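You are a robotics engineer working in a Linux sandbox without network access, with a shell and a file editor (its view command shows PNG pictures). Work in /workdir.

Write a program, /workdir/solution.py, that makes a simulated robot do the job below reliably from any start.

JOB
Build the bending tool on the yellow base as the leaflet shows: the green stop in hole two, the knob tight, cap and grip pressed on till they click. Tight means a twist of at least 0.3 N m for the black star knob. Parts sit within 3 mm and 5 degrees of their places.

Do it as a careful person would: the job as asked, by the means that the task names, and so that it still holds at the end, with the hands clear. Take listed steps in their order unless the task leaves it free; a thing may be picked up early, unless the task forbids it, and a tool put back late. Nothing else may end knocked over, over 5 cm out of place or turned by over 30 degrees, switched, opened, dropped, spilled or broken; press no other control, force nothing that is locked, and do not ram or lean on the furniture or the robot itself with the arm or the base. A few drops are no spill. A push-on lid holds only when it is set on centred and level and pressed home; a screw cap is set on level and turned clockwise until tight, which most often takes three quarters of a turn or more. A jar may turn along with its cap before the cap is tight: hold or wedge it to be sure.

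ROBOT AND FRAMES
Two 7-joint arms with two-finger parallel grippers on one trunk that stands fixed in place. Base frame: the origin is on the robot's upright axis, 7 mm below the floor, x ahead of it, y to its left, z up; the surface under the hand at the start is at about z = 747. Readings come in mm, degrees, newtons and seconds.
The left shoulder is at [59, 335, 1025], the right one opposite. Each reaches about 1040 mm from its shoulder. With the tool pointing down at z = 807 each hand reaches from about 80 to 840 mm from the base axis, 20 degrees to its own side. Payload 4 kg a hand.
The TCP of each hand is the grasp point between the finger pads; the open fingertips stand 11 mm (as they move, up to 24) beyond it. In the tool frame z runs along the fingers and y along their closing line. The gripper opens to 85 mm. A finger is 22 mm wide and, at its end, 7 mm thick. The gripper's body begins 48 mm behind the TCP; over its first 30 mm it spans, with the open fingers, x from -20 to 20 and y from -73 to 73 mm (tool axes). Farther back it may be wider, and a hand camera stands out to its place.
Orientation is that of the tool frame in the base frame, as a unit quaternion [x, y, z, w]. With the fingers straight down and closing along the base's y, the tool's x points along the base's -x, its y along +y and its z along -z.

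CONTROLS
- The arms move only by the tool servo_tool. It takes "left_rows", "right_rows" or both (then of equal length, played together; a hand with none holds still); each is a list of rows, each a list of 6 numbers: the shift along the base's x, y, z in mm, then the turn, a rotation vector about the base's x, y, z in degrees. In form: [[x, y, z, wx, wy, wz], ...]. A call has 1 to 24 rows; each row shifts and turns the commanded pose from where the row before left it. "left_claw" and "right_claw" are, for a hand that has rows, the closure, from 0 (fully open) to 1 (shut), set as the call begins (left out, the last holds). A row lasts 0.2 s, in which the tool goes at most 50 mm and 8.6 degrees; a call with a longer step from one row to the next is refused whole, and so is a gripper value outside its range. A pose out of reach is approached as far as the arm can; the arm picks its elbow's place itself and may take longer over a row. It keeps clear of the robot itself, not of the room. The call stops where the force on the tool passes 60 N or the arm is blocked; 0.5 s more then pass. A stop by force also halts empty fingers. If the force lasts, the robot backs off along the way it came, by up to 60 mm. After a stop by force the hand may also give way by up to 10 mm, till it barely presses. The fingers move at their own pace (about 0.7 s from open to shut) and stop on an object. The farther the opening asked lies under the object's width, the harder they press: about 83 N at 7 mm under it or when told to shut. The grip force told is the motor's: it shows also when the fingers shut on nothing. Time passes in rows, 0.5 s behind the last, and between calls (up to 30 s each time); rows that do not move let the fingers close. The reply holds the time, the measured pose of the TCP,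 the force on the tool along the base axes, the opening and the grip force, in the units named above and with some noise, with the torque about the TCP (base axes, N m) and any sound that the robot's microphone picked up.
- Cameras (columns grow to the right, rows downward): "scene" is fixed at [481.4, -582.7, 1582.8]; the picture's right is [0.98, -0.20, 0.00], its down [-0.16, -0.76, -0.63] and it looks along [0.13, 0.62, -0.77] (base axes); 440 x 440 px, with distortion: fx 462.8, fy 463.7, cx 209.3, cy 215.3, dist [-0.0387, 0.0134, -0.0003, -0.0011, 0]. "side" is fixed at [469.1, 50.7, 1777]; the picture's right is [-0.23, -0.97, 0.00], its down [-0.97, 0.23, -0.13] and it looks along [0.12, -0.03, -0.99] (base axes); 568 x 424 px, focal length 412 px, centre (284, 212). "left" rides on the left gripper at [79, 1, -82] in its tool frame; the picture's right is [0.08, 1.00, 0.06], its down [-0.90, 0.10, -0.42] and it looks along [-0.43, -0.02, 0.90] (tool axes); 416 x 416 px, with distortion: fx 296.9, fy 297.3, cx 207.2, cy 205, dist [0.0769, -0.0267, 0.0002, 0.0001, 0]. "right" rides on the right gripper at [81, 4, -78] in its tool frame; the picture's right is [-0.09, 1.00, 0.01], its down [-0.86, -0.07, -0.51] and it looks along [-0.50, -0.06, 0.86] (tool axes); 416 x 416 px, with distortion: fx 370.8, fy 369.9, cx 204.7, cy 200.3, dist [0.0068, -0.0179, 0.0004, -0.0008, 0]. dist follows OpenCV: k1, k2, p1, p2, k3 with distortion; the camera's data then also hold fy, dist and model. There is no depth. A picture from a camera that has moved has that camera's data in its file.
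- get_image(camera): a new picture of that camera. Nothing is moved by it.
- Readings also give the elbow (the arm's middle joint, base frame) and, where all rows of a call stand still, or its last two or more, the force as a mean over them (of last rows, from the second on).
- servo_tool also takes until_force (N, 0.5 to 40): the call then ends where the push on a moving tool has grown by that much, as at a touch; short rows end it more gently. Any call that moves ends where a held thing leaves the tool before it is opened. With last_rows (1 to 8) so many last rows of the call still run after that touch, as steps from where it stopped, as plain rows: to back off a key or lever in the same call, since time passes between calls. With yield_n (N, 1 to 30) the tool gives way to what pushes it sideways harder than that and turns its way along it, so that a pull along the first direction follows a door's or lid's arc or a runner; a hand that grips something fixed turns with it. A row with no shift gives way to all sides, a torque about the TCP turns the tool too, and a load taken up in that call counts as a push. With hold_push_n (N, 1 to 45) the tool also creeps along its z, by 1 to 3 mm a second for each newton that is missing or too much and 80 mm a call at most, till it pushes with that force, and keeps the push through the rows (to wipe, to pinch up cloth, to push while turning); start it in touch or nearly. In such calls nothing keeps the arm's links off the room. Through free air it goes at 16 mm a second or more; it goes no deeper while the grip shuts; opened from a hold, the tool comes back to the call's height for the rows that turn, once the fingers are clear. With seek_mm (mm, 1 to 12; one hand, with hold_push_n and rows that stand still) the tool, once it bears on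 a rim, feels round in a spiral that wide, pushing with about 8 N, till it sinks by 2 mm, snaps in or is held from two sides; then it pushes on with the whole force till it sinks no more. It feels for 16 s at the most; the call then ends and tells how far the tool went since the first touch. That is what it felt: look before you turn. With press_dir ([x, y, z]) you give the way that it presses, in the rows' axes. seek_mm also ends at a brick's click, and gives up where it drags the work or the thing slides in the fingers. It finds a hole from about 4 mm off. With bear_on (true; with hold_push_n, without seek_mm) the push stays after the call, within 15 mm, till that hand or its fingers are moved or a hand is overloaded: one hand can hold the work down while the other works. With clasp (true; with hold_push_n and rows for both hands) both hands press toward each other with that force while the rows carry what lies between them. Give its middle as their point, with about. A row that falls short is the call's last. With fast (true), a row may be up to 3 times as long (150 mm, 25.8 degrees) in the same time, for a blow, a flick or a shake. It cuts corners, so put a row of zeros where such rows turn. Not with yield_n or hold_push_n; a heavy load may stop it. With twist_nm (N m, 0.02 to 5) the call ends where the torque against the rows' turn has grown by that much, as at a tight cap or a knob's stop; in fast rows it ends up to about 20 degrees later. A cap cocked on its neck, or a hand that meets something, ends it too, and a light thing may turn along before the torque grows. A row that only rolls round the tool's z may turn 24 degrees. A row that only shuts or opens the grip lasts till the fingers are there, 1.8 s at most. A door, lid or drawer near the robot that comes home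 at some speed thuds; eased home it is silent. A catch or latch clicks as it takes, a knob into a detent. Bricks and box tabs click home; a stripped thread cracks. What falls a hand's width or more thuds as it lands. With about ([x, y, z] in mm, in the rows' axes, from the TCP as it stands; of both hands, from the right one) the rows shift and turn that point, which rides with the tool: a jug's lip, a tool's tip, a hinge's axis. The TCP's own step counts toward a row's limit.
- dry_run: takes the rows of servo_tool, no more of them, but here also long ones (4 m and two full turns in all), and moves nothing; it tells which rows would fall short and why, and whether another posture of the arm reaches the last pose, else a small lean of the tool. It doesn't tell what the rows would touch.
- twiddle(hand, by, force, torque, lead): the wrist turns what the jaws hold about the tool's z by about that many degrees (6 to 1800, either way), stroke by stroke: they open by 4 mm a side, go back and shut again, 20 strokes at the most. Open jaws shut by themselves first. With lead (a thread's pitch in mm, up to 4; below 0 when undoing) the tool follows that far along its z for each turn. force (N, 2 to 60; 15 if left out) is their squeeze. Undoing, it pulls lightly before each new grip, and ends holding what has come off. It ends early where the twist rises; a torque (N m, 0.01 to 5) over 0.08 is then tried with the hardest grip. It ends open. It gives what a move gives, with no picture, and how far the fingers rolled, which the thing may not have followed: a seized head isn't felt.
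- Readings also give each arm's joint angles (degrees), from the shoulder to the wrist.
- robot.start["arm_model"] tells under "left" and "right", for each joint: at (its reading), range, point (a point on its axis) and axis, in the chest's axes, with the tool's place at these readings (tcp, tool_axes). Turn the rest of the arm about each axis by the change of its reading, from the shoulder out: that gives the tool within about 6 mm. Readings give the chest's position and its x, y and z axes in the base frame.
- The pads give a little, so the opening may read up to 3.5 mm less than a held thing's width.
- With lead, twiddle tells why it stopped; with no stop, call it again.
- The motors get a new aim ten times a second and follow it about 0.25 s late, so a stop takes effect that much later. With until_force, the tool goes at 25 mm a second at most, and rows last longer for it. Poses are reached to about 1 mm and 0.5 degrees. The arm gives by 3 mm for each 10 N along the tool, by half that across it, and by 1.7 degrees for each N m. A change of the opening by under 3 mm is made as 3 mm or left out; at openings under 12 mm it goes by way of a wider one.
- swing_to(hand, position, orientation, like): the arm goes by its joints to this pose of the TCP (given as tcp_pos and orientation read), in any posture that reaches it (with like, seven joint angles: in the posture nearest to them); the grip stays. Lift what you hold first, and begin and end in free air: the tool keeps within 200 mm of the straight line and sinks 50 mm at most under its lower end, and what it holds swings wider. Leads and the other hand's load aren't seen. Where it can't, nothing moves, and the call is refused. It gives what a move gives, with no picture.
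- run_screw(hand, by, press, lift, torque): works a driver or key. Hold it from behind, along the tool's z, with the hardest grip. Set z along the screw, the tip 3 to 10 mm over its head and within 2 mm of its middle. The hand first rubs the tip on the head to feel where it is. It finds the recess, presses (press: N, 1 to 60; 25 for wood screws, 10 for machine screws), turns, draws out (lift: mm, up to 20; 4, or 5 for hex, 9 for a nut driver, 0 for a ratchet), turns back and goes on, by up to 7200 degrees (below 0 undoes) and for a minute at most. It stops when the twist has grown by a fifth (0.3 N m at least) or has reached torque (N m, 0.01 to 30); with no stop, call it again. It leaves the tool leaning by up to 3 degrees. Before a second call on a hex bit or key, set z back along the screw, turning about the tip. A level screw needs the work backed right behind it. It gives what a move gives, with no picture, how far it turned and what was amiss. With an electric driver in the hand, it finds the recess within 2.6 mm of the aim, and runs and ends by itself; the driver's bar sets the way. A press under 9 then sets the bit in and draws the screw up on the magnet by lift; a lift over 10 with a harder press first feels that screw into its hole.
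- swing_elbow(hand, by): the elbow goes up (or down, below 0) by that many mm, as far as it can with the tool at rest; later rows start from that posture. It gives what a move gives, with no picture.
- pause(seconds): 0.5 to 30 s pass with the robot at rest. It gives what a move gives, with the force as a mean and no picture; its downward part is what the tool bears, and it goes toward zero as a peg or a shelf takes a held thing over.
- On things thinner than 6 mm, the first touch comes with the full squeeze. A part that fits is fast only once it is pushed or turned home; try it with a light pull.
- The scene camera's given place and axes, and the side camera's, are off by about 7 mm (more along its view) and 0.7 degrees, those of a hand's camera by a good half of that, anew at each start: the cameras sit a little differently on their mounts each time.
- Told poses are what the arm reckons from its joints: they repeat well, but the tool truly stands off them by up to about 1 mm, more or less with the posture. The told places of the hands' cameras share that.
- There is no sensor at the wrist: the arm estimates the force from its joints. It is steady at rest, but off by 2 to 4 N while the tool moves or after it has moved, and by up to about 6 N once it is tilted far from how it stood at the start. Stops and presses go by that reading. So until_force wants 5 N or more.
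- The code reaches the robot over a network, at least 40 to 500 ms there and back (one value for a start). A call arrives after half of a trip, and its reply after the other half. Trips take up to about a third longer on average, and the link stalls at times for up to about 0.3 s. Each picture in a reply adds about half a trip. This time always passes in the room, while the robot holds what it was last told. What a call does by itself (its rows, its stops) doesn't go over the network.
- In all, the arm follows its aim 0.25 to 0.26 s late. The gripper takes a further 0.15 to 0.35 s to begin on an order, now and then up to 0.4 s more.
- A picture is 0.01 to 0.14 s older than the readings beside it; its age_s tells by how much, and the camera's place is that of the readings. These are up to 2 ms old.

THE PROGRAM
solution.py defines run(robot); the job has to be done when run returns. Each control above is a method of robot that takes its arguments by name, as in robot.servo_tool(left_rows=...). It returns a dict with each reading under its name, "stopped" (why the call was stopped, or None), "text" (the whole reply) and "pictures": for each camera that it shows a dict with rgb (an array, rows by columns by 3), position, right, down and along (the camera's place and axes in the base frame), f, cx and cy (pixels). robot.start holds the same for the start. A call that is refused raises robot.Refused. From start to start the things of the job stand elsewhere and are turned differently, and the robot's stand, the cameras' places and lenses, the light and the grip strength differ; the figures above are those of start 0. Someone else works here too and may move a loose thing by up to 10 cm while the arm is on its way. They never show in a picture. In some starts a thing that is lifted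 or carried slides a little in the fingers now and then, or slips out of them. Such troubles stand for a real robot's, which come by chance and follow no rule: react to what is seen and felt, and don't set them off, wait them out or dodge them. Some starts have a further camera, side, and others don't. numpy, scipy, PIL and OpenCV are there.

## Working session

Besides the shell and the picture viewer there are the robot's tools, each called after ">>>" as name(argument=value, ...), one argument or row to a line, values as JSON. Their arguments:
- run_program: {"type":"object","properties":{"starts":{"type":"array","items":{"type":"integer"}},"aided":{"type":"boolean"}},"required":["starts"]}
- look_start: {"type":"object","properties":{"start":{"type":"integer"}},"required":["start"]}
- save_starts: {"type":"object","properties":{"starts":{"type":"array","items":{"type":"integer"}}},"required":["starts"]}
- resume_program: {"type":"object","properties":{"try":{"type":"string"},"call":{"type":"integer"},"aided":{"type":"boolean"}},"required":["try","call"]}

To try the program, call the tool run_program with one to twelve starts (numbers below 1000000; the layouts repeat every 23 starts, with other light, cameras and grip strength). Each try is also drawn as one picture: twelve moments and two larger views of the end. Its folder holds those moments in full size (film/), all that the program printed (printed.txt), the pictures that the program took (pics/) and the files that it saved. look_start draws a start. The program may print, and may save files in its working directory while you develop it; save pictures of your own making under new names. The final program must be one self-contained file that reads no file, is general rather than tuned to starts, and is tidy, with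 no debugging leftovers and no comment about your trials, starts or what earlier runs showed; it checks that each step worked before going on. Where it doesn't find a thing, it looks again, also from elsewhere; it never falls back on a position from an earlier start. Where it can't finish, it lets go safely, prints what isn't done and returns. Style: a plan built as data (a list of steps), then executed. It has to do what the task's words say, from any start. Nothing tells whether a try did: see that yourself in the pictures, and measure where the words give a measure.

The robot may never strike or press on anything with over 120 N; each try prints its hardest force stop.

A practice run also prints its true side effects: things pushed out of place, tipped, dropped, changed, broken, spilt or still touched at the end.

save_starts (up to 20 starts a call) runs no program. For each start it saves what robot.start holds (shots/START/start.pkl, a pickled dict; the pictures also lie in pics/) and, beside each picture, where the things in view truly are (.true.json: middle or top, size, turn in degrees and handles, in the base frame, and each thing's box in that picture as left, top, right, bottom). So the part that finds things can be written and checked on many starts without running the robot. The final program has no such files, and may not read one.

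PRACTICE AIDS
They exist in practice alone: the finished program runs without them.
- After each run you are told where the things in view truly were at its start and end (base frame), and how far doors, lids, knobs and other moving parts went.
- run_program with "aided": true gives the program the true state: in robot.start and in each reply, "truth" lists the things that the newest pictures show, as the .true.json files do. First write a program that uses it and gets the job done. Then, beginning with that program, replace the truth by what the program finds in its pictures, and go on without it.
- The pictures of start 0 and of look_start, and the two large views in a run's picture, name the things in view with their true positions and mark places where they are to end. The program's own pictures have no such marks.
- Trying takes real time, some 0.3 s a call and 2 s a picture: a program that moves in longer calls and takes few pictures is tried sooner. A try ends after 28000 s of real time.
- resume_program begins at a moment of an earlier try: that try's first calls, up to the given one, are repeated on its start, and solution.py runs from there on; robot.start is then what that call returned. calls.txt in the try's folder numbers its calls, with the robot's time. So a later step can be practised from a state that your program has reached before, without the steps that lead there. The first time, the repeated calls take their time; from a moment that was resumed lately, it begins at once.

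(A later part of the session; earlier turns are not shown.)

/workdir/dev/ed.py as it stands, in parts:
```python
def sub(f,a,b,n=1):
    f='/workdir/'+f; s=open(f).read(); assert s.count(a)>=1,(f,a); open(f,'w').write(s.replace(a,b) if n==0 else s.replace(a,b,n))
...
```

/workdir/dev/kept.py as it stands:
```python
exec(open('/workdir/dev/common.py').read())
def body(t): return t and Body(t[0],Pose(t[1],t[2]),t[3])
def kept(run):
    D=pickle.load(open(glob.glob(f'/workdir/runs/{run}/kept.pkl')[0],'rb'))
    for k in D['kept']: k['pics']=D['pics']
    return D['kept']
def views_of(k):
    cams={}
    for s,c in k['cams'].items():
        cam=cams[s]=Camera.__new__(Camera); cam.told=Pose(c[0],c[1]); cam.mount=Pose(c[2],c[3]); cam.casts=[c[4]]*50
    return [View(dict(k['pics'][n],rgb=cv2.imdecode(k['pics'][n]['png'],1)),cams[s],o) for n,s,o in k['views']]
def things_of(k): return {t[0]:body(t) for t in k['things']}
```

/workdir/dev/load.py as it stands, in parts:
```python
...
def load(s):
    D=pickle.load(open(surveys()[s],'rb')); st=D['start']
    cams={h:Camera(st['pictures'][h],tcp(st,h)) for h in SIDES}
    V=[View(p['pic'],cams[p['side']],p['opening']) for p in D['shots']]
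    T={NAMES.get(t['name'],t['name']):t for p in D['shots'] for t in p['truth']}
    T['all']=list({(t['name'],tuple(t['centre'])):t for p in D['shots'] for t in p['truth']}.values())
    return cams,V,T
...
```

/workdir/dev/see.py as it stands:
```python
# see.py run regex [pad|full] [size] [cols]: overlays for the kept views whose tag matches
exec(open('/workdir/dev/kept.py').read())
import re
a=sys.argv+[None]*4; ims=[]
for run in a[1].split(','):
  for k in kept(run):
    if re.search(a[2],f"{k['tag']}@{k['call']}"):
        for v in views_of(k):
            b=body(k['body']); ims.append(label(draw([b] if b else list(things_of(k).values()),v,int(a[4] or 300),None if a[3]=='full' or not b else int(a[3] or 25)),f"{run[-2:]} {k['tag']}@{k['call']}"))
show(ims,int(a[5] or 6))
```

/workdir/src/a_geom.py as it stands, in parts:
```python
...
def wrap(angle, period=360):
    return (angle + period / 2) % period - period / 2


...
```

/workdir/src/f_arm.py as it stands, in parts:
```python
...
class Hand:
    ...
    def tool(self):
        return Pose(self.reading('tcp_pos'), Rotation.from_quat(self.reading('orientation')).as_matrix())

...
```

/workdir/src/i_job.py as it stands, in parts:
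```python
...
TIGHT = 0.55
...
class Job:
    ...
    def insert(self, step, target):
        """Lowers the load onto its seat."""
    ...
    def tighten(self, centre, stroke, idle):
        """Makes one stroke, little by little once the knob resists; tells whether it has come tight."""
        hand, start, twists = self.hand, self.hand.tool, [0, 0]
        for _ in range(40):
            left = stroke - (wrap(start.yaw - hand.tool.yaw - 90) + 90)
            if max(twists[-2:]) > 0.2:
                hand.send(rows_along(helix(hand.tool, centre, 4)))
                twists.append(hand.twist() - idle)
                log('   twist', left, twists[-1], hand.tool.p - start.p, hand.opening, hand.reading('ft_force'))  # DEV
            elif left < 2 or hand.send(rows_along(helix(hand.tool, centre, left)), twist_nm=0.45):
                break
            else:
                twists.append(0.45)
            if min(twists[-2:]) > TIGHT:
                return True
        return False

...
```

```bash
cd /workdir && ls runs/032_start14 runs/032_start7; grep -E "stroke|twist|shut" runs/032_start7/log.txt | sed -n 12,110p | cut -c1-110; cat start0/pics/000_scene.true.json 2>/dev/null | head -0; python - <<'E'
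import pickle
k=pickle.load(open('/workdir/runs/032_start14/kept.pkl','rb'))['kept']
print(k[-1]['truth']['knob'])
E
```

```text
runs/032_start14:
calls.txt
film
film.png
kept.pkl
log.txt
pics
printed.txt
solution.py

runs/032_start7:
log.txt
pics
printed.txt
solution.py
[504 901s]    shut [ 0.09 -0.06 -1.07] 39.40 [ 0.  -0.5 -1.4]
[509 916s]    shut [ 0.29  0.14 -1.57] 39.40 [-1.7 -1.9  0. ]
[514 931s]    shut [-0.01  0.14 -2.57] 39.40 [-1.6 -1.1 -0.5]
[519 948s]    shut [ 0.29  0.14 -3.17] 39.40 [-1.3  1.2 -0.6]
[524 964s]    shut [-0.01  0.14 -4.27] 39.40 [-0.8 -0.6 -0.4]
[529 979s]    shut [-0.01 -0.06 -4.57] 39.40 [ 1.1 -1.2  0.6]
[534 995s]    shut [-0.41  0.84 -5.27] 39.40 [0.1 0.7 2.3]
[539 1010s]    shut [ 0.19  0.04 -6.37] 39.40 [-0.5 -1.2 -1.4]
[544 1025s]    shut [-0.01  0.54 -7.97] 39.40 [-1.2  0.8 -0.2]
[552 1039s]    twist 39.57 -0.05 [ 0.8 -1.1 -0.7] 39.40 [-0.5 -1.2  0.5]
[559 1048s]    twist 36.07 0.20 [ 0.7 -1.1 -0.7] 39.40 [ 2.1  0.2 -0.3]
[566 1056s]    twist 32.29 0.27 [ 0.7 -1.1 -0.9] 39.80 [-0.1 -0.7 -1.5]
[573 1064s]    twist 28.70 0.36 [ 0.7 -1.2 -1.2] 39.80 [ 1.9 -0.3 -0.4]
[580 1072s]    twist 24.61 0.33 [ 0.8 -1.2 -1.2] 40.20 [-2.  -1.  -2.5]
[587 1080s]    twist 20.84 0.27 [ 1.1 -1.7 -1.2] 41.00 [ 0.6 -0.9  0.2]
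[594 1088s]    twist 16.77 0.32 [ 0.5 -1.2 -0.9] 41.30 [-2.3 -1.1 -0.4]
[601 1096s]    twist 12.62 0.42 [ 0.4 -1.2 -1. ] 42.10 [-0.8 -0.8  0.4]
[608 1104s]    twist 8.67 0.26 [ 0.3 -1.  -1.3] 42.50 [0.8 1.8 0.9]
[615 1113s]    twist 4.78 0.10 [ 0.6 -1.6 -0.7] 43.30 [ 0.  -1.7  0.2]
[622 1122s]    twist 0.31 0.06 [ 0.  -0.6  0.1] 43.30 [ 0.   4.4 -0.2]
[626 1132s]    shut [-0.11  0.84 -7.47] 43.30 [-0.2 -1.7  3.9]
[634 1143s]    twist 138.55 0.10 [ 0.4 -0.3 -0.9] 41.30 [-0.8 -0.5 -0.3]
[641 1151s]    twist 135.11 0.12 [ 0.6 -0.4 -1. ] 42.10 [-1.6 -1.1 -1.1]
[649 1162s]    twist 79.76 0.24 [ 0.2 -1.1 -0.6] 40.60 [-0.4 -0.1 -0.4]
[656 1170s]    twist 76.07 0.39 [ 0.1 -1.1 -0.8] 41.70 [ 0.3  1.3 -0.7]
[663 1178s]    twist 72.03 0.39 [ 0.1 -1.  -1. ] 42.50 [-1.   0.3  0. ]
[670 1187s]    twist 67.79 0.29 [ 0.3 -0.9 -0.8] 42.90 [-3.5 -0.3 -1. ]
[677 1195s]    twist 63.89 0.05 [ 0.8 -0.9 -1.2] 43.30 [ 1.4 -2.  -0.5]
[684 1204s]    twist 59.42 0.02 [ 0.2 -1.  -0.7] 43.30 [-3.4  0.6 -2.1]
[692 1215s]    twist 20.68 0.14 [ 0.8 -1.4 -0.2] 40.20 [ 4.2  1.5 -0.5]
[699 1223s]    twist 17.34 0.24 [ 0.3 -0.8 -0.7] 41.00 [ 1.7  4.3 -1. ]
[706 1231s]    twist 13.49 0.29 [ 0.7 -1.8 -0.7] 41.70 [ 3.2  1.5 -0.8]
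[713 1240s]    twist 9.44 0.44 [ 0.3 -1.  -1.2] 42.10 [1.3 1.4 0.1]
[720 1248s]    twist 5.64 0.26 [ 0.7 -1.8 -0.6] 42.90 [ 2.9  3.2 -0.5]
[727 1256s]    twist 1.08 0.20 [ 0.9 -2.5 -1.2] 43.30 [6.5 1.4 0.1]
[734 1264s]    twist -3.15 0.11 [ 0.4 -1.4 -1. ] 43.70 [ 2.8  1.4 -0.2]
[741 1272s]    twist -7.12 -0.07 [ 0.3 -1.1 -1. ] 43.30 [4.9 3.1 0.1]
[745 1283s]    shut [-0.11  0.54 -7.27] 42.90 [-2.6 -1.2 -0.8]
[753 1292s]    twist 178.57 -0.11 [ 0.3 -0.3 -0.7] 43.30 [ 0.2 -0.9 -1.5]
[760 1301s]    twist 175.26 -0.26 [0.1 0.  0.1] 43.70 [-0.3  2.8 -1.8]
[768 1312s]    twist 140.34 0.26 [ 0.1 -2.1  0.3] 40.20 [-0.2 -2.6  1.7]
[775 1320s]    twist 137.72 0.27 [-0.1 -2.1 -0.2] 41.30 [ 1.7 -1.3  0. ]
[782 1328s]    twist 133.71 0.12 [ 0.2 -1.8 -0.5] 41.70 [-0.3  3.3 -0.2]
[789 1336s]    twist 129.42 0.27 [-0.4 -2.8 -0.7] 42.50 [-2.1 -1.9  1.2]
[796 1344s]    twist 125.10 0.10 [-0.6 -2.4 -0.9] 42.90 [-0.8  1.6 -0.1]
[803 1354s]    twist 121.09 0.22 [-0.8 -2.4 -0.6] 42.90 [-2.2 -2.1 -0.3]
[810 1362s]    twist 116.93 0.15 [ 0.1 -1.6 -0.2] 43.30 [1.5 1.8 1. ]
[817 1370s]    twist 113.24 0.22 [-0.1 -1.6  0.1] 43.30 [-0.3  0.3  0.2]
[824 1378s]    twist 109.19 -0.04 [-0.1 -1.5  0.4] 43.30 [ 0.4  0.  -0.2]
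[831 1386s]    twist 104.77 -0.26 [-0.1 -1.4  0.5] 42.90 [2.7 1.5 0.1]
[839 1397s]    twist 80.86 0.53 [-1.1 -1.5  0.3] 39.80 [ 0.6 -0.3  2.3]
[846 1405s]    twist 78.30 0.46 [-1.6 -1.  -0.1] 40.60 [ 0.3 -0.4 -0.1]
[853 1413s]    twist 74.27 0.36 [-2.  -0.9 -0.4] 41.70 [-1.3  0.2  0.1]
[860 1421s]    twist 70.13 0.33 [-2.  -1.  -0.6] 42.50 [-0.6 -0.2 -0.2]
[867 1429s]    twist 66.11 0.15 [-2.1 -0.8 -0.8] 42.90 [-0.3  2.1 -0.3]
[874 1438s]    twist 61.87 -0.09 [-1.1 -0.7 -0.4] 43.30 [-0.2 -0.4 -0.7]
[882 1447s]    twist 55.79 -0.11 [-0.9 -0.4 -0.5] 43.30 [ 0.5 -0.3 -0.6]
[889 1455s]    twist 52.69 -0.32 [-1.  -0.4 -0.8] 43.30 [ 1.5  0.5 -1. ]
[897 1465s]    twist 18.99 0.29 [-1.1  0.8 -0.5] 40.20 [-0.7  0.4 -0.1]
[904 1474s]    twist 16.01 0.22 [-0.8  0.7 -0.7] 41.00 [-0.3 -1.8  1.5]
[911 1482s]    twist 11.75 0.33 [-1.1  1.2  0.1] 41.30 [-1.4  0.5  0.4]
[918 1491s]    twist 8.01 0.23 [-0.1  0.2  0.7] 42.10 [ 2.  -0.7  1.4]
[925 1500s]    twist 4.01 0.05 [-0.5  0.8 -0.4] 42.90 [ 2.4  0.5 -0.2]
[932 1508s]    twist -0.35 0.07 [-0.2  0.7 -0.9] 43.30 [ 1.9  1.2 -1.1]
[936 1518s]    shut [-0.01  0.34 -8.87] 42.90 [-0.9 -1.8  3.6]
[944 1529s]    twist 137.31 0.39 [ 0.6  1.  -2.2] 40.60 [ 1.6 -0.2 -0.7]
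[951 1537s]    twist 134.12 0.31 [ 0.7  1.  -2.3] 41.30 [ 1.6 -1.4 -1.5]
[958 1546s]    twist 129.99 0.15 [ 0.9  0.9 -2.2] 42.10 [-0.8 -0.6 -4. ]
[965 1554s]    twist 125.76 0.03 [ 0.8  0.7 -2.1] 42.50 [-1.   0.4 -5.8]
[973 1565s]    twist 78.08 0.44 [ 1.1 -0.4 -2.1] 39.80 [2.  0.6 0.6]
[980 1573s]    twist 75.30 0.54 [ 0.6 -0.4 -2.2] 41.00 [-1.5 -1.8  0.2]
[987 1581s]    twist 71.28 0.45 [ 0.5 -0.4 -2.3] 41.70 [-1.  -1.1 -0.5]
[994 1589s]    twist 67.03 0.23 [ 0.6 -0.5 -2.3] 42.50 [-0.8 -2.4  0.6]
[1001 1598s]    twist 63.02 0.21 [ 0.8 -0.5 -2.5] 42.90 [ 0.5 -1.   0.9]
[1008 1606s]    twist 58.55 0.11 [ 0.7 -0.6 -2.5] 43.30 [-0.2  0.   1. ]
[1015 1614s]    twist 54.65 -0.03 [ 1.  -0.6 -2.5] 43.30 [-1.  -1.1  1.3]
[1023 1625s]    twist 17.24 0.31 [ 1.1 -1.6 -3.1] 40.20 [-0.8 -0.1 -0.7]
[1030 1633s]    twist 14.67 0.28 [ 0.9 -1.5 -3.1] 41.00 [ 0.5 -0.7  0.8]
[1037 1642s]    twist 10.36 0.29 [ 0.7 -1.3 -3.2] 41.30 [-2.1 -0.1 -0.3]
[1044 1650s]    twist 6.62 0.31 [ 0.8 -1.8 -3.3] 42.10 [ 2.1 -0.7  0.2]
[1051 1659s]    twist 2.77 0.35 [ 0.3 -0.7 -3.1] 42.90 [ 2.4  2.6 -1. ]
[1058 1667s]    twist -1.75 0.20 [ 0.7 -1.9 -3.3] 43.30 [-1.   1.  -0.1]
[1065 1676s]    twist -5.82 0.06 [ 1.1 -2.7 -2.8] 43.30 [ 0.6 -3.6 -0.1]
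[1069 1686s]    shut [ 0.09  0.24 -8.17] 42.50 [-1.  -1.3  0. ]
[1077 1695s]    twist 176.66 0.15 [-0.2  0.6 -0.5] 43.30 [1.9 1.2 0.9]
[1084 1704s]    twist 173.67 -0.13 [-0.1  1.  -0.1] 43.70 [1.8 1.2 0.5]
[1092 1714s]    twist 136.32 0.48 [0.3 0.1 0.2] 40.60 [ 0.5 -0.1  0.8]
[1099 1722s]    twist 133.04 0.15 [ 0.5  0.2 -0.3] 41.30 [-0.1 -1.1 -0.1]
[1106 1731s]    twist 128.91 0.28 [0.7 0.4 0. ] 42.10 [-1.2  0.9 -1.8]
[1113 1739s]    twist 124.68 -0.02 [0.7 0.4 0.3] 42.50 [-0.1  0.4  0.3]
[1120 1747s]    twist 120.32 -0.03 [0.8 0.4 0.6] 42.90 [-0.9  0.9 -0.7]
[1128 1757s]    twist 107.19 0.05 [1.1 0.5 0.8] 43.30 [-0.2 -1.2  1.3]
[1135 1765s]    twist 104.00 -0.33 [1.3 0.4 0.5] 43.30 [-1.1 -0.8  2.3]
[1143 1775s]    twist 76.87 0.62 [ 1.  -0.2  0. ] 39.80 [ 0.4 -1.1  1.7]
[1150 1783s]    twist 73.53 0.41 [ 0.9 -0.2 -0.2] 41.00 [-1.4 -1.9  1.4]
[1157 1792s]    twist 69.50 0.40 [ 0.8 -0.6 -0.6] 41.70 [-0.4  0.2  0.4]
[1164 1800s]    twist 65.48 0.37 [ 0.8 -0.6 -0.3] 42.50 [-3.7 -1.4 -0.2]
[1171 1808s]    twist 61.48 0.08 [ 1.5 -0.4  0.1] 42.90 [-0.7 -0.7  0.4]
[1178 1817s]    twist 56.89 0.17 [ 1.7 -0.6  0.5] 43.30 [-0.7 -0.9  0.1]
{'name': 'black star knob', 'centre': [624.0, -40.0, 828.0], 'size': [44.0, 39.0, 25.0], 'yaw': -176.0, 'tilt': 0, 'foot_top_z': [816.0, 841.0]}
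```

```bash
cd /workdir && export OMP_NUM_THREADS=1 && cat dev/ed.py && python - <<'E'
import sys; sys.path.insert(0,'dev')
from ed import *
sub('src/i_job.py','''        """Makes one stroke, little by little once the knob resists; tells whether it has come tight."""
        hand, start, twists = self.hand, self.hand.tool, [0, 0]
        for _ in range(40):
            left = stroke - (wrap(start.yaw - hand.tool.yaw - 90) + 90)
            if max(twists[-2:]) > 0.2:
''','''        """Makes one stroke, little by little once the knob resists. Tells whether it has come tight: the twist
        shows it, or the star stands against the hardest grip and forces the fingers apart."""
        hand, start, twists, narrowest = self.hand, self.hand.tool, [0, 0], self.hand.opening
        for _ in range(40):
            left = stroke - (wrap(start.yaw - hand.tool.yaw - 90) + 90)
            narrowest = min(narrowest, hand.opening)
            if max(twists[-2:]) > 0.2 or hand.opening > narrowest + 1:
''')
sub('src/i_job.py','''            if min(twists[-2:]) > TIGHT:
''','''            if min(twists[-2:]) > TIGHT or hand.opening > narrowest + 2.3:
''')
E
for s in 4 5 6 7 8 14; do echo == $s; grep -n -A22 -m1 "fit lever" runs/032_start$s/log.txt | grep -E "fit lever|shut|hold|sight|poke|inspect|SETB" | cut -c1-150; done; python dev/see.py 032_start4,032_start5,032_start6,032_start8,032_start14 'hold_lever' full 300 6
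```

```text
def sub(f,a,b,n=1):
    f='/workdir/'+f; s=open(f).read(); assert s.count(a)>=1,(f,a); open(f,'w').write(s.replace(a,b) if n==0 else s.replace(a,b,n))
def cut(f,a,b,new):
    """replace from the start of a up to the start of b"""
    f='/workdir/'+f; s=open(f).read(); i=s.index(a); j=s.index(b,i+1) if b else len(s); open(f,'w').write(s[:i]+new+s[j:])
== 4
36:[219 414s] fit lever left cost 1.62 pick yaw 100 slant 15 [423.  50.  12.  19. 144.] place [635. 174. 766.] yaw 97 slant 20 [590.  38.   5.  47. 10
39-[232 438s]    shut 0.17 34.40 34.59 75.9 [0.62 0.39 0.  ] 0.50 err [-0.6 -0.2 -1. ] tilt 5
40-[236 443s]    hold -0.00 -0.10 0.53 34.40 -4.00 err [-0.3 -0.7  0.1] tilt 5
41-[239 448s]    hold 0.03 -0.10 0.53 34.40 -2.30 err [-0.2 -0.5  0.8] tilt 1
42-[239 448s]    sight [-0.53 -0.06 -0.21] 0.66 0.28
43-[242 452s]    hold -0.02 -0.10 0.52 34.40 0.10 err [ 0.1 -0.1  1.3] tilt 1
44-[242 452s]    sight [-1.05  0.16  0.49] 0.75 0.30
45-[245 461s]    poke 0 21.60 [-0.31 -0.32 21.6 ] [-1.7  0.6  0.3]
46-[255 478s] inspect lever [-0.35  0.71 22.76] 0.08 0.66 0.76 err [-0.2  0.   0.1] tilt 1
48-[269 508s] inspect lever [-0.93  0.47 -0.63] -0.01 0.68 0.74 err [-0.2 -0.2 -1.3] tilt 1
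54-[289 541s]    shut -1.13 46.20 47.39 73.2 [0.02 0.14 0.  ] 0.50 err [-0.4 -0.2 -0.3] tilt 0
55-[293 546s]    hold -0.07 -0.03 0.56 46.20 -3.80 err [ 0.3 -0.  -0.4] tilt 0
56-[296 552s]    hold -0.06 -0.03 0.53 46.20 -0.60 err [-0.1  0.3  0.3] tilt 0
57-[296 552s]    sight [-0.23 -0.01  0.07] 0.75 0.98
58-[299 555s]    hold -0.06 -0.03 0.54 46.20 0.10 err [-0.3  0.   0.1] tilt 0
== 5
40:[229 500s] fit lever right cost 0.56 pick yaw 101 slant 15 [475.  46.   6.  27.  53.] place [647.  33. 768.] yaw 96 slant 10 [651.  31.   6.  63.  
43-[241 524s]    shut -0.48 37.70 37.90 93.5 [-0.29 -0.41  0.  ] 0.42 err [-0.  -0.  -0.4] tilt 5
44-[245 530s]    hold -0.06 -0.39 0.60 37.70 -5.70 err [0.3 0.4 0.7] tilt 5
45-[248 536s]    hold -0.09 -0.39 0.55 37.70 -5.90 err [0.4 1.3 0.5] tilt 1
46-[248 536s]    sight [ 0.02 -0.09  0.75] 0.68 0.92
47-[251 541s]    hold -0.05 -0.39 0.55 37.70 -5.20 err [-0.2  0.1  0.4] tilt 1
48-[251 541s]    sight [-0.31  0.09  1.03] 0.64 0.90
49-[253 549s]    poke 0 29.86 [ 0.55 -2.31 29.86] [ 0.  -2.7 -4.7]
50-[262 567s] inspect lever [ 0.36  0.83 48.4 ] 1.44 0.65 0.75 err [-0.1 -0.2 -0. ] tilt 13
51-[262 567s] SETBACK the lever does not sit on its seat 
57-[289 621s] fit lever right cost 0.64 pick yaw 98 slant 23 [642.  33.   9.  61.  86.] place [647.  33. 768.] yaw 96 slant 10 [651.  31.   6.  63.  7
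60-[301 643s]    shut -0.10 37.70 37.90 89.6 [-0.2  -0.31  0.  ] 0.54 err [-0.1 -0.5 -0. ] tilt 13
61-[305 649s]    hold -0.06 -0.14 0.59 37.70 -7.90 err [-0.2  0.1 -0.3] tilt 13
62-[308 653s]    hold -0.10 -0.14 0.54 37.70 -6.10 err [-0.5  0.3  0.1] tilt 1
== 6
40:[231 448s] fit lever right cost 0.24 pick yaw 101 slant 15 [620.  32.   6.  46.  45.] place [627.  41. 766.] yaw 95 slant 10 [634.  33.   6.  59.  
43-[243 470s]    shut -0.15 34.60 34.55 53.7 [-0.22 -0.08  0.  ] 0.61 err [-2.   0.4 -0.6] tilt 5
44-[247 476s]    hold -0.26 -0.13 0.74 34.60 -10.00 err [ 0.8 -1.6  0.6] tilt 5
45-[250 483s]    hold -0.24 -0.13 0.69 34.60 -12.20 err [ 1.5 -0.7  0.1] tilt 0
46-[250 483s]    sight [-0.63  0.99  0.66] 0.67 0.85
47-[253 486s]    hold -0.21 -0.13 0.67 34.60 -11.50 err [ 0.7 -0.6  0.9] tilt 0
48-[253 486s]    sight [-0.69  0.7   0.39] 0.66 0.85
49-[255 494s]    poke 0 28.86 [ 0.45 -2.51 28.86] [ 1.8 -3.  -8.5]
50-[264 510s] inspect lever [-0.53  1.15 43.15] 0.12 0.60 0.72 err [-0.8  0.8 -0.7] tilt 12
51-[264 510s] SETBACK the lever does not sit on its seat 
57-[289 554s] fit lever right cost 0.30 pick yaw 95 slant 22 [619.  36.   8.  55.  81.] place [627.  41. 766.] yaw 95 slant 10 [634.  33.   6.  59.  6
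60-[301 574s]    shut 0.47 34.60 34.55 54.5 [-0.07 -0.16  0.  ] 0.68 err [-0.7  0.4 -0.7] tilt 12
61-[305 581s]    hold -0.02 -0.08 0.75 34.60 -10.10 err [ 0.7 -0.7  0.5] tilt 12
62-[308 584s]    hold -0.01 -0.08 0.66 34.60 -11.30 err [ 0.1 -0.4  1.1] tilt 1
== 7
39:[236 430s] fit lever right cost 0.08 pick yaw 82 slant 5 [616.  33.  16.  53.  19.] place [666. -72. 773.] yaw 87 slant 0 [634.  34.  17.  64.  61.
42-[248 452s]    shut -0.56 37.40 37.94 34.0 [ 0.4 -0.1  0. ] 0.49 err [ 0.7 -0.5 -0.1] tilt 5
43-[252 457s]    hold -0.12 -0.10 0.57 37.40 -6.80 err [0.3 0.1 0.5] tilt 5
44-[257 466s]    hold -0.09 -0.10 0.57 37.40 -6.40 err [-0.5  0.5 -0.4] tilt 0
45-[257 466s]    sight [0.26 0.06 0.55] 0.65 0.70
46-[260 469s]    hold -0.09 -0.10 0.56 37.40 -8.10 err [-0.2  0.4  0.2] tilt 0
47-[260 469s]    sight [ 0.28 -0.08  0.42] 0.65 0.69
48-[262 476s]    poke 0 31.13 [ 0.18 -1.25 31.13] [-0.1 -3.6 -6.8]
49-[271 491s] inspect lever [-0.    0.62 48.37] -0.03 0.66 0.69 err [0.1 0.1 1.1] tilt 13
50-[271 491s] SETBACK the lever does not sit on its seat 
56-[290 527s] fit lever right cost 0.17 pick yaw 87 slant 12 [624.  38.   3.  61.  73.] place [666. -72. 773.] yaw 87 slant 0 [634.  34.  17.  64.  61
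59-[302 547s]    shut 0.47 37.80 37.94 34.4 [-0.13 -0.    0.  ] 0.68 err [ 0.9 -0.1  1.1] tilt 13
60-[306 552s]    hold -0.12 -0.06 0.73 37.80 -6.20 err [ 0.1  0.5 -0.6] tilt 12
61-[309 555s]    hold -0.19 -0.06 0.72 37.80 -6.90 err [-0.5  0.7 -0.5] tilt 1
== 8
38:[221 474s] fit lever right cost 0.08 pick yaw 80 slant 5 [571.  39.  18.  47.  19.] place [ 673. -121.  769.] yaw 85 slant 0 [629.  35.  17.  63.  
41-[233 498s]    shut -0.23 34.00 33.99 48.8 [ 0.01 -0.42  0.  ] 0.63 err [ 0.5 -0.  -0.2] tilt 5
42-[237 504s]    hold -0.07 -0.14 0.78 34.00 -5.70 err [-0.3  0.3 -0.4] tilt 5
43-[242 514s]    hold 0.02 -0.14 0.74 34.00 -2.60 err [0.5 0.2 0.1] tilt 2
44-[242 514s]    sight [-0.19 -0.06  0.53] 0.64 0.82
45-[245 518s]    hold 0.02 -0.14 0.72 34.00 -2.30 err [ 0.1  0.1 -0.2] tilt 2
46-[245 518s]    sight [-0.13 -0.2   0.67] 0.61 0.80
47-[249 530s]    poke 0 -1.11 [-0.16 -0.57 -1.11] [-0.4  0.   0.6]
48-[258 548s] inspect lever [-0.53  0.61 -0.51] -0.21 0.67 0.70 err [ 0.1  0.5 -0.6] tilt 1
55-[278 589s]    shut -0.56 46.40 46.56 48.4 [-0.36 -0.25 -0.  ] 0.67 err [-0.9  0.6 -0.1] tilt 0
56-[282 596s]    hold 0.04 -0.00 0.75 46.40 -2.30 err [-1.1  0.2  0.1] tilt 0
57-[285 602s]    hold 0.03 -0.00 0.74 46.40 -1.80 err [-0.4  0.1  0.2] tilt 0
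58-[285 602s]    sight [-0.27  0.44 -0.31] 0.64 0.84
59-[288 606s]    hold 0.01 -0.00 0.72 46.40 -0.50 err [-0.3 -0.  -0.1] tilt 0
60-[288 606s]    sight [-0.51  0.42 -0.28] 0.65 0.82
== 14
40:[221 418s] fit lever right cost 0.10 pick yaw 101 slant 5 [586.  36.  16.  48.  33.] place [625. -40. 761.] yaw 89 slant 0 [607.  37.  18.  59.  57
43-[233 439s]    shut -0.86 38.10 38.11 38.2 [ 0.18 -0.63  0.  ] 0.45 err [-0.  -0.4  0.3] tilt 5
44-[237 444s]    hold -0.04 -0.12 0.49 38.10 -5.10 err [-0.5  0.5 -0.4] tilt 5
45-[240 450s]    hold -0.00 -0.12 0.44 38.10 -5.30 err [-0.7  0.5 -0.1] tilt 1
46-[240 450s]    sight [-0.18  0.31  1.06] 0.59 0.54
47-[243 453s]    hold -0.10 -0.12 0.45 38.10 -5.20 err [-0.7 -0.1  0.2] tilt 1
48-[243 453s]    sight [-0.11 -0.02  1.18] 0.57 0.54
49-[245 460s]    poke 0 29.55 [-0.46 -1.27 29.55] [-3.1 -3.2 -3. ]
50-[254 475s] inspect lever [-0.11  0.84 49.52] 0.18 0.65 0.69 err [1.  0.3 1. ] tilt 13
51-[254 475s] SETBACK the lever does not sit on its seat 
54-[258 483s] fit lever right cost 0.12 pick yaw 89 slant 13 [587.  41.   3.  53.  72.] place [625. -40. 761.] yaw 89 slant 0 [607.  37.  18.  59.  57
57-[270 503s]    shut 0.06 38.10 38.11 38.7 [ 0.04 -0.06  0.  ] 0.67 err [0.4 0.  1. ] tilt 14
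58-[274 508s]    hold -0.14 -0.06 0.72 38.10 -4.90 err [ 0.4 -0.1 -0.9] tilt 13
59-[277 511s]    hold -0.02 -0.06 0.69 38.10 -4.30 err [-0.  -0.1 -1.3] tilt 1
60-[277 511s]    sight [-0.15  0.21  1.03] 0.60 0.54
61-[280 514s]    hold 0.03 -0.06 0.70 38.10 -4.40 err [-0.2 -0.1 -1.6] tilt 1
62-[280 514s]    sight [-0.24  0.08  1.17] 0.58 0.54
```

View /workdir/pics/m.png

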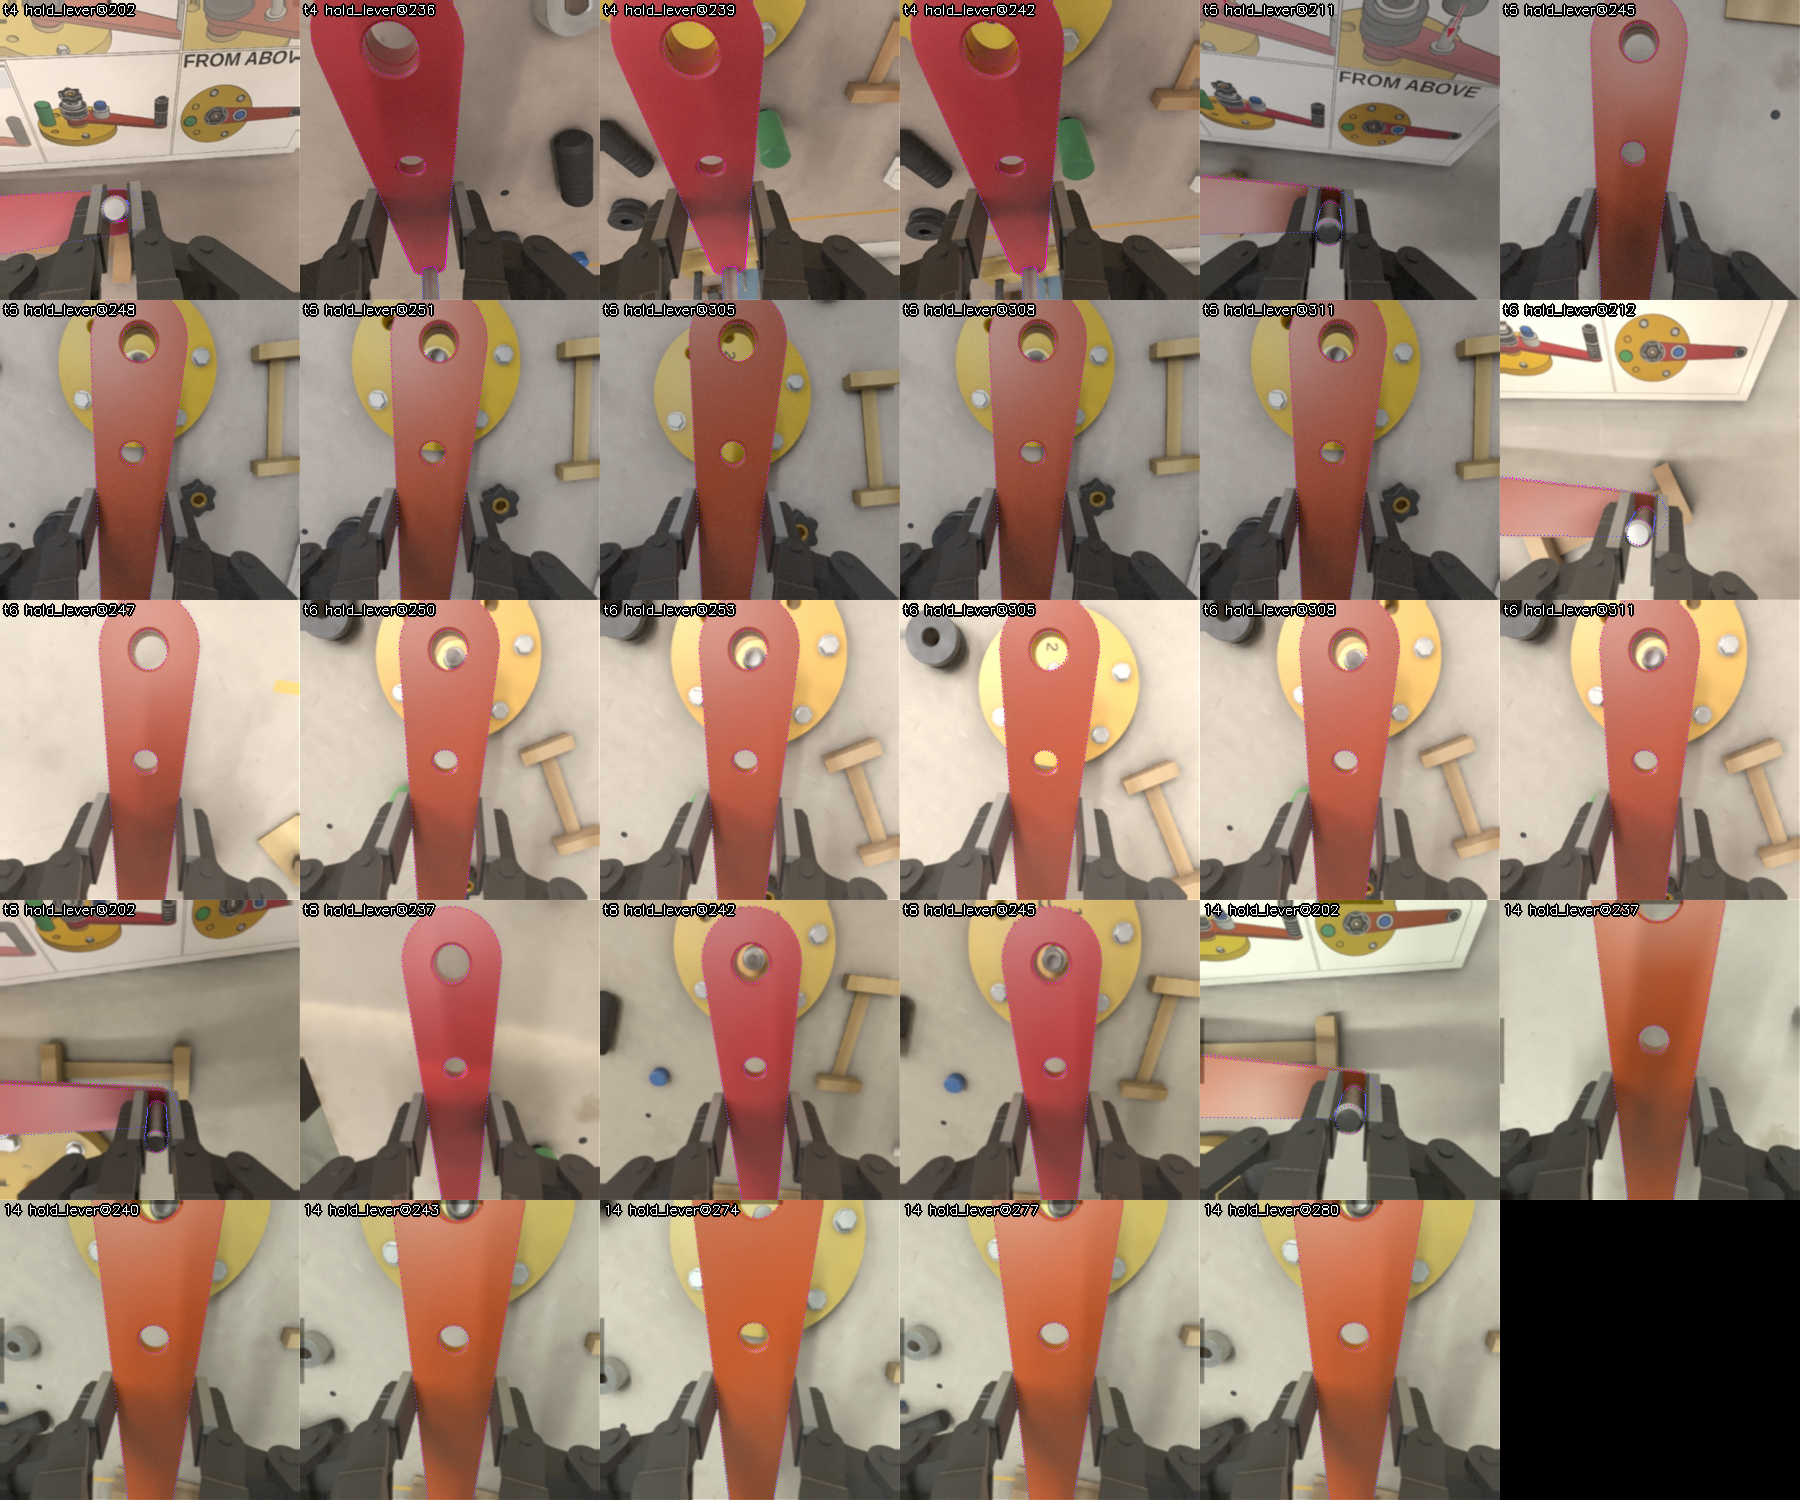

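```bash
cd /workdir && cat dev/kept.py; cat src/e_fit.py; cat src/d_view.py
```

```text
exec(open('/workdir/dev/common.py').read())
def body(t): return t and Body(t[0],Pose(t[1],t[2]),t[3])
def kept(run):
    D=pickle.load(open(glob.glob(f'/workdir/runs/{run}/kept.pkl')[0],'rb'))
    for k in D['kept']: k['pics']=D['pics']
    return D['kept']
def views_of(k):
    cams={}
    for s,c in k['cams'].items():
        cam=cams[s]=Camera.__new__(Camera); cam.told=Pose(c[0],c[1]); cam.mount=Pose(c[2],c[3]); cam.casts=[c[4]]*50
    return [View(dict(k['pics'][n],rgb=cv2.imdecode(k['pics'][n]['png'],1)),cams[s],o) for n,s,o in k['views']]
def things_of(k): return {t[0]:body(t) for t in k['things']}


# ---------------------------------------------------------------- fitting shapes to pictures

def visible_edges(body, view, others=()):
    eye = view.pose.p
    points, ways = body.edges(eye)
    seen = view.read(view.framed, view.project(points))
    for other in others:
        seen[seen] = ~other.hides(points[seen], eye)
    return points[seen], ways[seen]


def robust_step(rows, offsets, weights, spread, drift, reach):
    """The step that best explains the offsets; drift is the way already gone, spread its likely size."""
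    rows, offsets, weights = np.vstack(rows), np.concatenate(offsets), np.concatenate(weights)
    prior = 1 / np.maximum(spread, 1e-5) ** 2
    step = np.zeros(rows.shape[1])
    for width in np.array([1, 0.5, 0.3, 0.25]) * reach:
        weighted = rows.T * (weights / (1 + ((offsets - rows @ step) / width) ** 2))
        step = np.linalg.solve(weighted @ rows + np.diag(prior), weighted @ offsets - prior * drift)
    return step


def fit(body, views, shift, tilt=(0, 0, 0), others=(), reaches=(5, 4, 3, 2.5), frame=None):
    """Moves the body until its edges lie on those in the views. shift and tilt are how far it is likely
    to be off along and about the axes of the frame. Gives the body and the share of its edges found."""
    frame = frame or body.pose
    drift, share = np.zeros(6), 0.0
    for reach in reaches:
        rows, offsets, weights, count = [], [], [], 0
        pivot = frame(drift[:3])
        for view in views:
            points, ways = visible_edges(body, view, others)
            if len(points):
                offset, weight, gain = view.find_edges(points, ways, reach, view.clear)
                rows.append(np.c_[gain @ frame.R, np.radians(np.cross(points - pivot, gain)) @ frame.R])
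                offsets.append(offset)
                weights.append(weight)
                count += view.read(view.clear, view.project(points)).sum()
        if count < 10:
            return body, 0.0
        step = robust_step(rows, offsets, weights, np.r_[shift, tilt], drift, reach)
        drift += step
        body = body.at(body.pose.turned(frame.R @ step[3:], pivot).shifted(frame.R @ step[:3]))
        left = np.concatenate(offsets) - np.vstack(rows) @ step
        share = np.sum(np.concatenate(weights) * np.exp(-(left / 1.2) ** 2)) / count
    return body, share


def calibrate(base, views, reaches):
    """Fits the base's pose and size, and with them the cameras' mounts, to the base and the fingers."""
    cameras = list(dict.fromkeys(view.camera for view in views))
    spread = np.r_[50, 50, 50, 30, 0.1, np.tile([5, 5, 5, 0.6, 0.6, 0.6], len(cameras)), np.full(3 * len(views), 0.25)]
    first_view = 5 + 6 * len(cameras)
    drift = np.zeros(len(spread))
    for reach in reaches:
        rows, offsets, weights = [], [], []
        for k, view in enumerate(views):
            fingers = pads(view.opening)
            mount, own = 5 + 6 * cameras.index(view.camera), first_view + 3 * k
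            for body, mask in ((base, view.clear), (fingers.at(view.tool @ fingers.pose), view.framed)):
                points, ways = visible_edges(body, view)
                if len(points) < 10:
                    continue
                offset, weight, gain = view.find_edges(points, ways, reach, mask)
                row = np.zeros((len(points), len(spread)))
                row[:, mount:mount + 3] = -gain @ view.tool.R
                row[:, mount + 3:mount + 6] = -np.radians(np.cross(points - view.tool.p, gain)) @ view.tool.R
                if body is base:
                    arm = points - base.pose.p
                    row[:, :3] = row[:, own:own + 3] = gain
                    row[:, 3], row[:, 4] = np.radians(np.cross(arm, gain)[:, 2]), np.sum(arm * gain, 1)
                rows.append(row)
                offsets.append(offset)
                weights.append(weight if body is base else weight * 0.2)
        step = robust_step(rows, offsets, weights, spread, drift, reach)
        drift[:first_view] += step[:first_view]
        base = base.at(base.pose.turned(step[3] * UP, base.pose.p).shifted(step[:3]))
        base.scale *= 1 + step[4]
        for camera, change in zip(cameras, step[5:first_view].reshape(-1, 6)):
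            camera.mount = Pose(change[:3], turn(change[3:])) @ camera.mount
        for view in views:
            view.mask_fingers()
    return base


# ---------------------------------------------------------------- pictures

CELL = 2.5
AREA = np.stack(np.meshgrid(np.arange(240, 1080, CELL), np.arange(-660, 720, CELL), indexing='ij'), -1)


def fingertip(opening):
    """How far the fingertips stand beyond the TCP at this opening."""
    return np.sqrt(57.15 ** 2 - (opening / 2 - 5.5) ** 2) - 33.2


def pads(opening):
    """The finger pads as a body in the tool frame."""
    corners = [(fingertip(opening) - 4, -7, -90), (fingertip(opening) - 4, 7, 0)]
    outline = np.vstack([4 * heading(a + np.arange(0, 91, 15.))[:, :2] + (u, v) for u, v, a in corners]
                        + [[fingertip(opening) - 37.5, v] for v in (11, -11)])
    shape = Shape(Prism(outline, opening / 2, opening / 2 + 6.5, bevel=0),
                  Prism(outline, -opening / 2 - 6.5, -opening / 2, bevel=0))
    return Body('pads', Pose(R=np.c_[UP, X, Y]), 1.0, shape)


class Body:
    """A shape with a pose and a size."""

    def __init__(self, name, pose, scale, shape=None):
        self.name, self.pose, self.scale = name, pose, scale
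        self.shape = shape or SHAPES[name]

    def at(self, pose):
        return Body(self.name, pose, self.scale, self.shape)

    def point(self, local):
        return self.pose(np.asarray(local, float) * self.scale)

    @property
    def middle(self):
        return self.point(self.shape.middle)

    @property
    def skin(self):
        return self.point(self.shape.skin)

    def local(self, points):
        return self.pose.inv()(points) / self.scale

    def edges(self, eye):
        points, ways = self.shape.edges(self.local(eye))
        return self.point(points), ways @ self.pose.R.T

    def hides(self, points, eye):
        return self.shape.hides(self.local(points), self.local(eye))


class Camera:
    """A hand's camera: where it is told to sit on the tool, and where it was found to sit."""

    def __init__(self, picture, tool):
        self.told = self.mount = tool.inv() @ camera_pose(picture)
        self.casts = []


def camera_pose(picture):
    axes = np.c_[picture['right'], picture['down'], picture['along']]
    return Pose(picture['position'], Rotation.from_matrix(axes).as_matrix())


class View:
    """A picture from a hand's camera, freed of its distortion."""

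    def __init__(self, picture, camera, opening):
        self.camera, self.opening = camera, opening
        self.tool = camera_pose(picture) @ camera.told.inv()
        self.focal = np.array([picture['f'], picture.get('fy', picture['f'])])
        self.middle = np.array([picture['cx'], picture['cy']])
        self.size = np.array(picture['rgb'].shape[1::-1])
        self.lens = np.vstack([np.c_[np.diag(self.focal), self.middle], UP])
        distortion = np.array(picture.get('dist', np.zeros(5)), float)
        u, v = cv2.initUndistortRectifyMap(self.lens, distortion, None, self.lens, tuple(self.size), cv2.CV_32FC1)
        straight = cv2.remap(np.float32(picture['rgb']), u, v, cv2.INTER_CUBIC, borderMode=cv2.BORDER_REPLICATE)
        self.rgb = cv2.GaussianBlur(np.clip(straight, 0, 255), (0, 0), 0.8)
        self.framed = (np.minimum(u, v) > 2) & (u < self.size[0] - 3) & (v < self.size[1] - 3)
        self.framed[[0, -1]] = self.framed[:, [0, -1]] = False
        self.mask_fingers()
        self.grain = self.edge_directions()
        self.tint = np.log(self.rgb + 8) @ np.float32([[1 / 3, 1, 0], [1 / 3, -1, 1], [1 / 3, 0, -1]])
        self.usual = np.median(self.tint[self.clear][::7], 0)
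        camera.casts.append(self.usual[1:])

    def colour(self, name):
        """Per pixel, from 0 to 1, how much it looks like this colour, judged against the bench's."""
        light, red, yellow = np.moveaxis(self.tint - np.float32([self.usual[0], *np.median(self.camera.casts, 0)]), 2, 0)
        return self.clear * {
            'black': lambda: ramp(light, -0.2, -0.55) * ramp(np.hypot(red + 0.1, yellow + 0.1), 0.4, 0.25),
            'steel': lambda: ramp(red + yellow, -0.03, -0.13) * ramp(red + yellow, -0.7, -0.5) * ramp(light, -0.8, -0.5),
            'wood': lambda: ramp(red + yellow, 0.05, 0.18) * ramp(red, 0.35, 0.25),
            'yellow': lambda: ramp(yellow, 0.1, 0.4) * ramp(np.abs(red - 0.15), 0.4, 0.25),
            'red': lambda: ramp(red, 0.25, 0.45) * ramp(yellow - red, 0.1, -0.1),
            'green': lambda: ramp(red, -0.15, -0.35) * ramp(yellow, -0.15, 0),
            'blue': lambda: ramp(yellow, -0.25, -0.4) * ramp(red, -0.1, -0.2),
        }[name]()

    def edge_directions(self):
        """Per pixel a complex number: its angle is twice the edge's, its size near 1 on a clear edge."""
        du, dv = (cv2.Sobel(self.rgb, cv2.CV_32F, *order) / 8 for order in ((1, 0), (0, 1)))
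        faint = 0.015 * (norm(self.rgb) + 30)
        grain = np.sum((dv - 1j * du) ** 2, 2) / (np.sum(du ** 2 + dv ** 2, 2) + faint ** 2)
        return grain.astype(np.complex64)

    @property
    def pose(self):
        return self.tool @ self.camera.mount

    def pixels(self, in_camera):
        return in_camera[..., :2] / np.maximum(in_camera[..., 2:], 1) * self.focal + self.middle

    def project(self, points):
        return self.pixels(self.pose.inv()(points))

    def read(self, layer, uv):
        index = np.clip(uv + 0.5, 0, self.size - 1).astype(np.int32)
        return layer[index[..., 1], index[..., 0]]

    def sees(self, body):
        """The share of the body that is in the picture and not behind the fingers."""
        skin = body.shape.skin
        return self.read(self.clear, self.project(body.point(skin[::len(skin) // 60]))).mean()

    def from_above(self, layer, z):
        """The layer as it would look laid over the work area at height z."""
        to_camera = self.pose.inv()
        plane = np.c_[CELL * to_camera.R[:, 1], CELL * to_camera.R[:, 0], to_camera([*AREA[0, 0], z])]
        return cv2.warpPerspective(np.float32(layer), self.lens @ plane, AREA.shape[1::-1],
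                                   flags=cv2.INTER_LINEAR | cv2.WARP_INVERSE_MAP)

    def mask_fingers(self, margin=1.2):
        clear = self.framed.astype(np.uint8)
        half, tip = self.opening / 2, fingertip(self.opening)
        boxes = (((-11, 11), (half, half + 6.5), (tip - 38, tip)),
                 ((-8, 8), (half + 6, half + 14), (tip - 45, tip - 4)),
                 ((-20, 20), (min(half + 4, 20), max(half + 25, 62)), (-70, tip - 40)),
                 ((-36, 36), (0, 45), (-80, -56)))
        for side, box in itertools.product((1, -1), boxes):
            corners = np.array(list(itertools.product(*(np.array(box) + [-margin, margin])))) * [1, side, 1]
            cv2.fillConvexPoly(clear, cv2.convexHull(np.int32(np.rint(self.project(self.tool(corners))))), 0)
        self.clear = clear.astype(bool)

    def find_edges(self, points, ways, reach, mask):
        """For each edge point: how many pixels off the picture's edge lies, how sure that is, and how
        the pixel moves across the edge as the point moves."""
        pose = self.pose
        q = pose.inv()(points)
        uv = self.pixels(q)
        along = unit(self.project(points + 0.1 * ways) - uv)
        across = along[:, ::-1] * [1, -1]
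        steps = np.arange(-reach - 1, reach + 1.01, 0.5)
        profile = 0
        for side in (-1, 0, 1):
            at = np.float32((uv + side * along)[:, None] + across[:, None] * steps[:, None])
            profile += cv2.remap(self.rgb, at[..., 0], at[..., 1], cv2.INTER_LINEAR, borderMode=cv2.BORDER_REPLICATE) / 3
        slope = norm(profile[:, 2:] - profile[:, :-2]) / (norm(profile.mean(1))[:, None] + 30)
        before, peak, after, steps = slope[:, :-2], slope[:, 1:-1], slope[:, 2:], steps[2:-2]
        merit = peak * np.exp(-(steps / reach) ** 2) * (peak >= before) * (peak >= after) * self.read(mask, at[:, 2:-2])
        best = np.arange(len(uv)), merit.argmax(1)
        before, peak, after = before[best], peak[best], after[best]
        offset = steps[best[1]] + np.clip(0.25 * (before - after) / np.minimum(before - 2 * peak + after, -1e-6), -1, 1)
        weight = peak ** 2 / (peak ** 2 + 0.035 ** 2) * (merit[best] > 0) * self.read(mask, uv)
        gain = across * self.focal / np.maximum(q[:, 2:], 1)
        gain = np.c_[gain, -np.sum(gain * q[:, :2], 1) / np.maximum(q[:, 2], 1)]
        return offset, weight, gain @ pose.R.T
```

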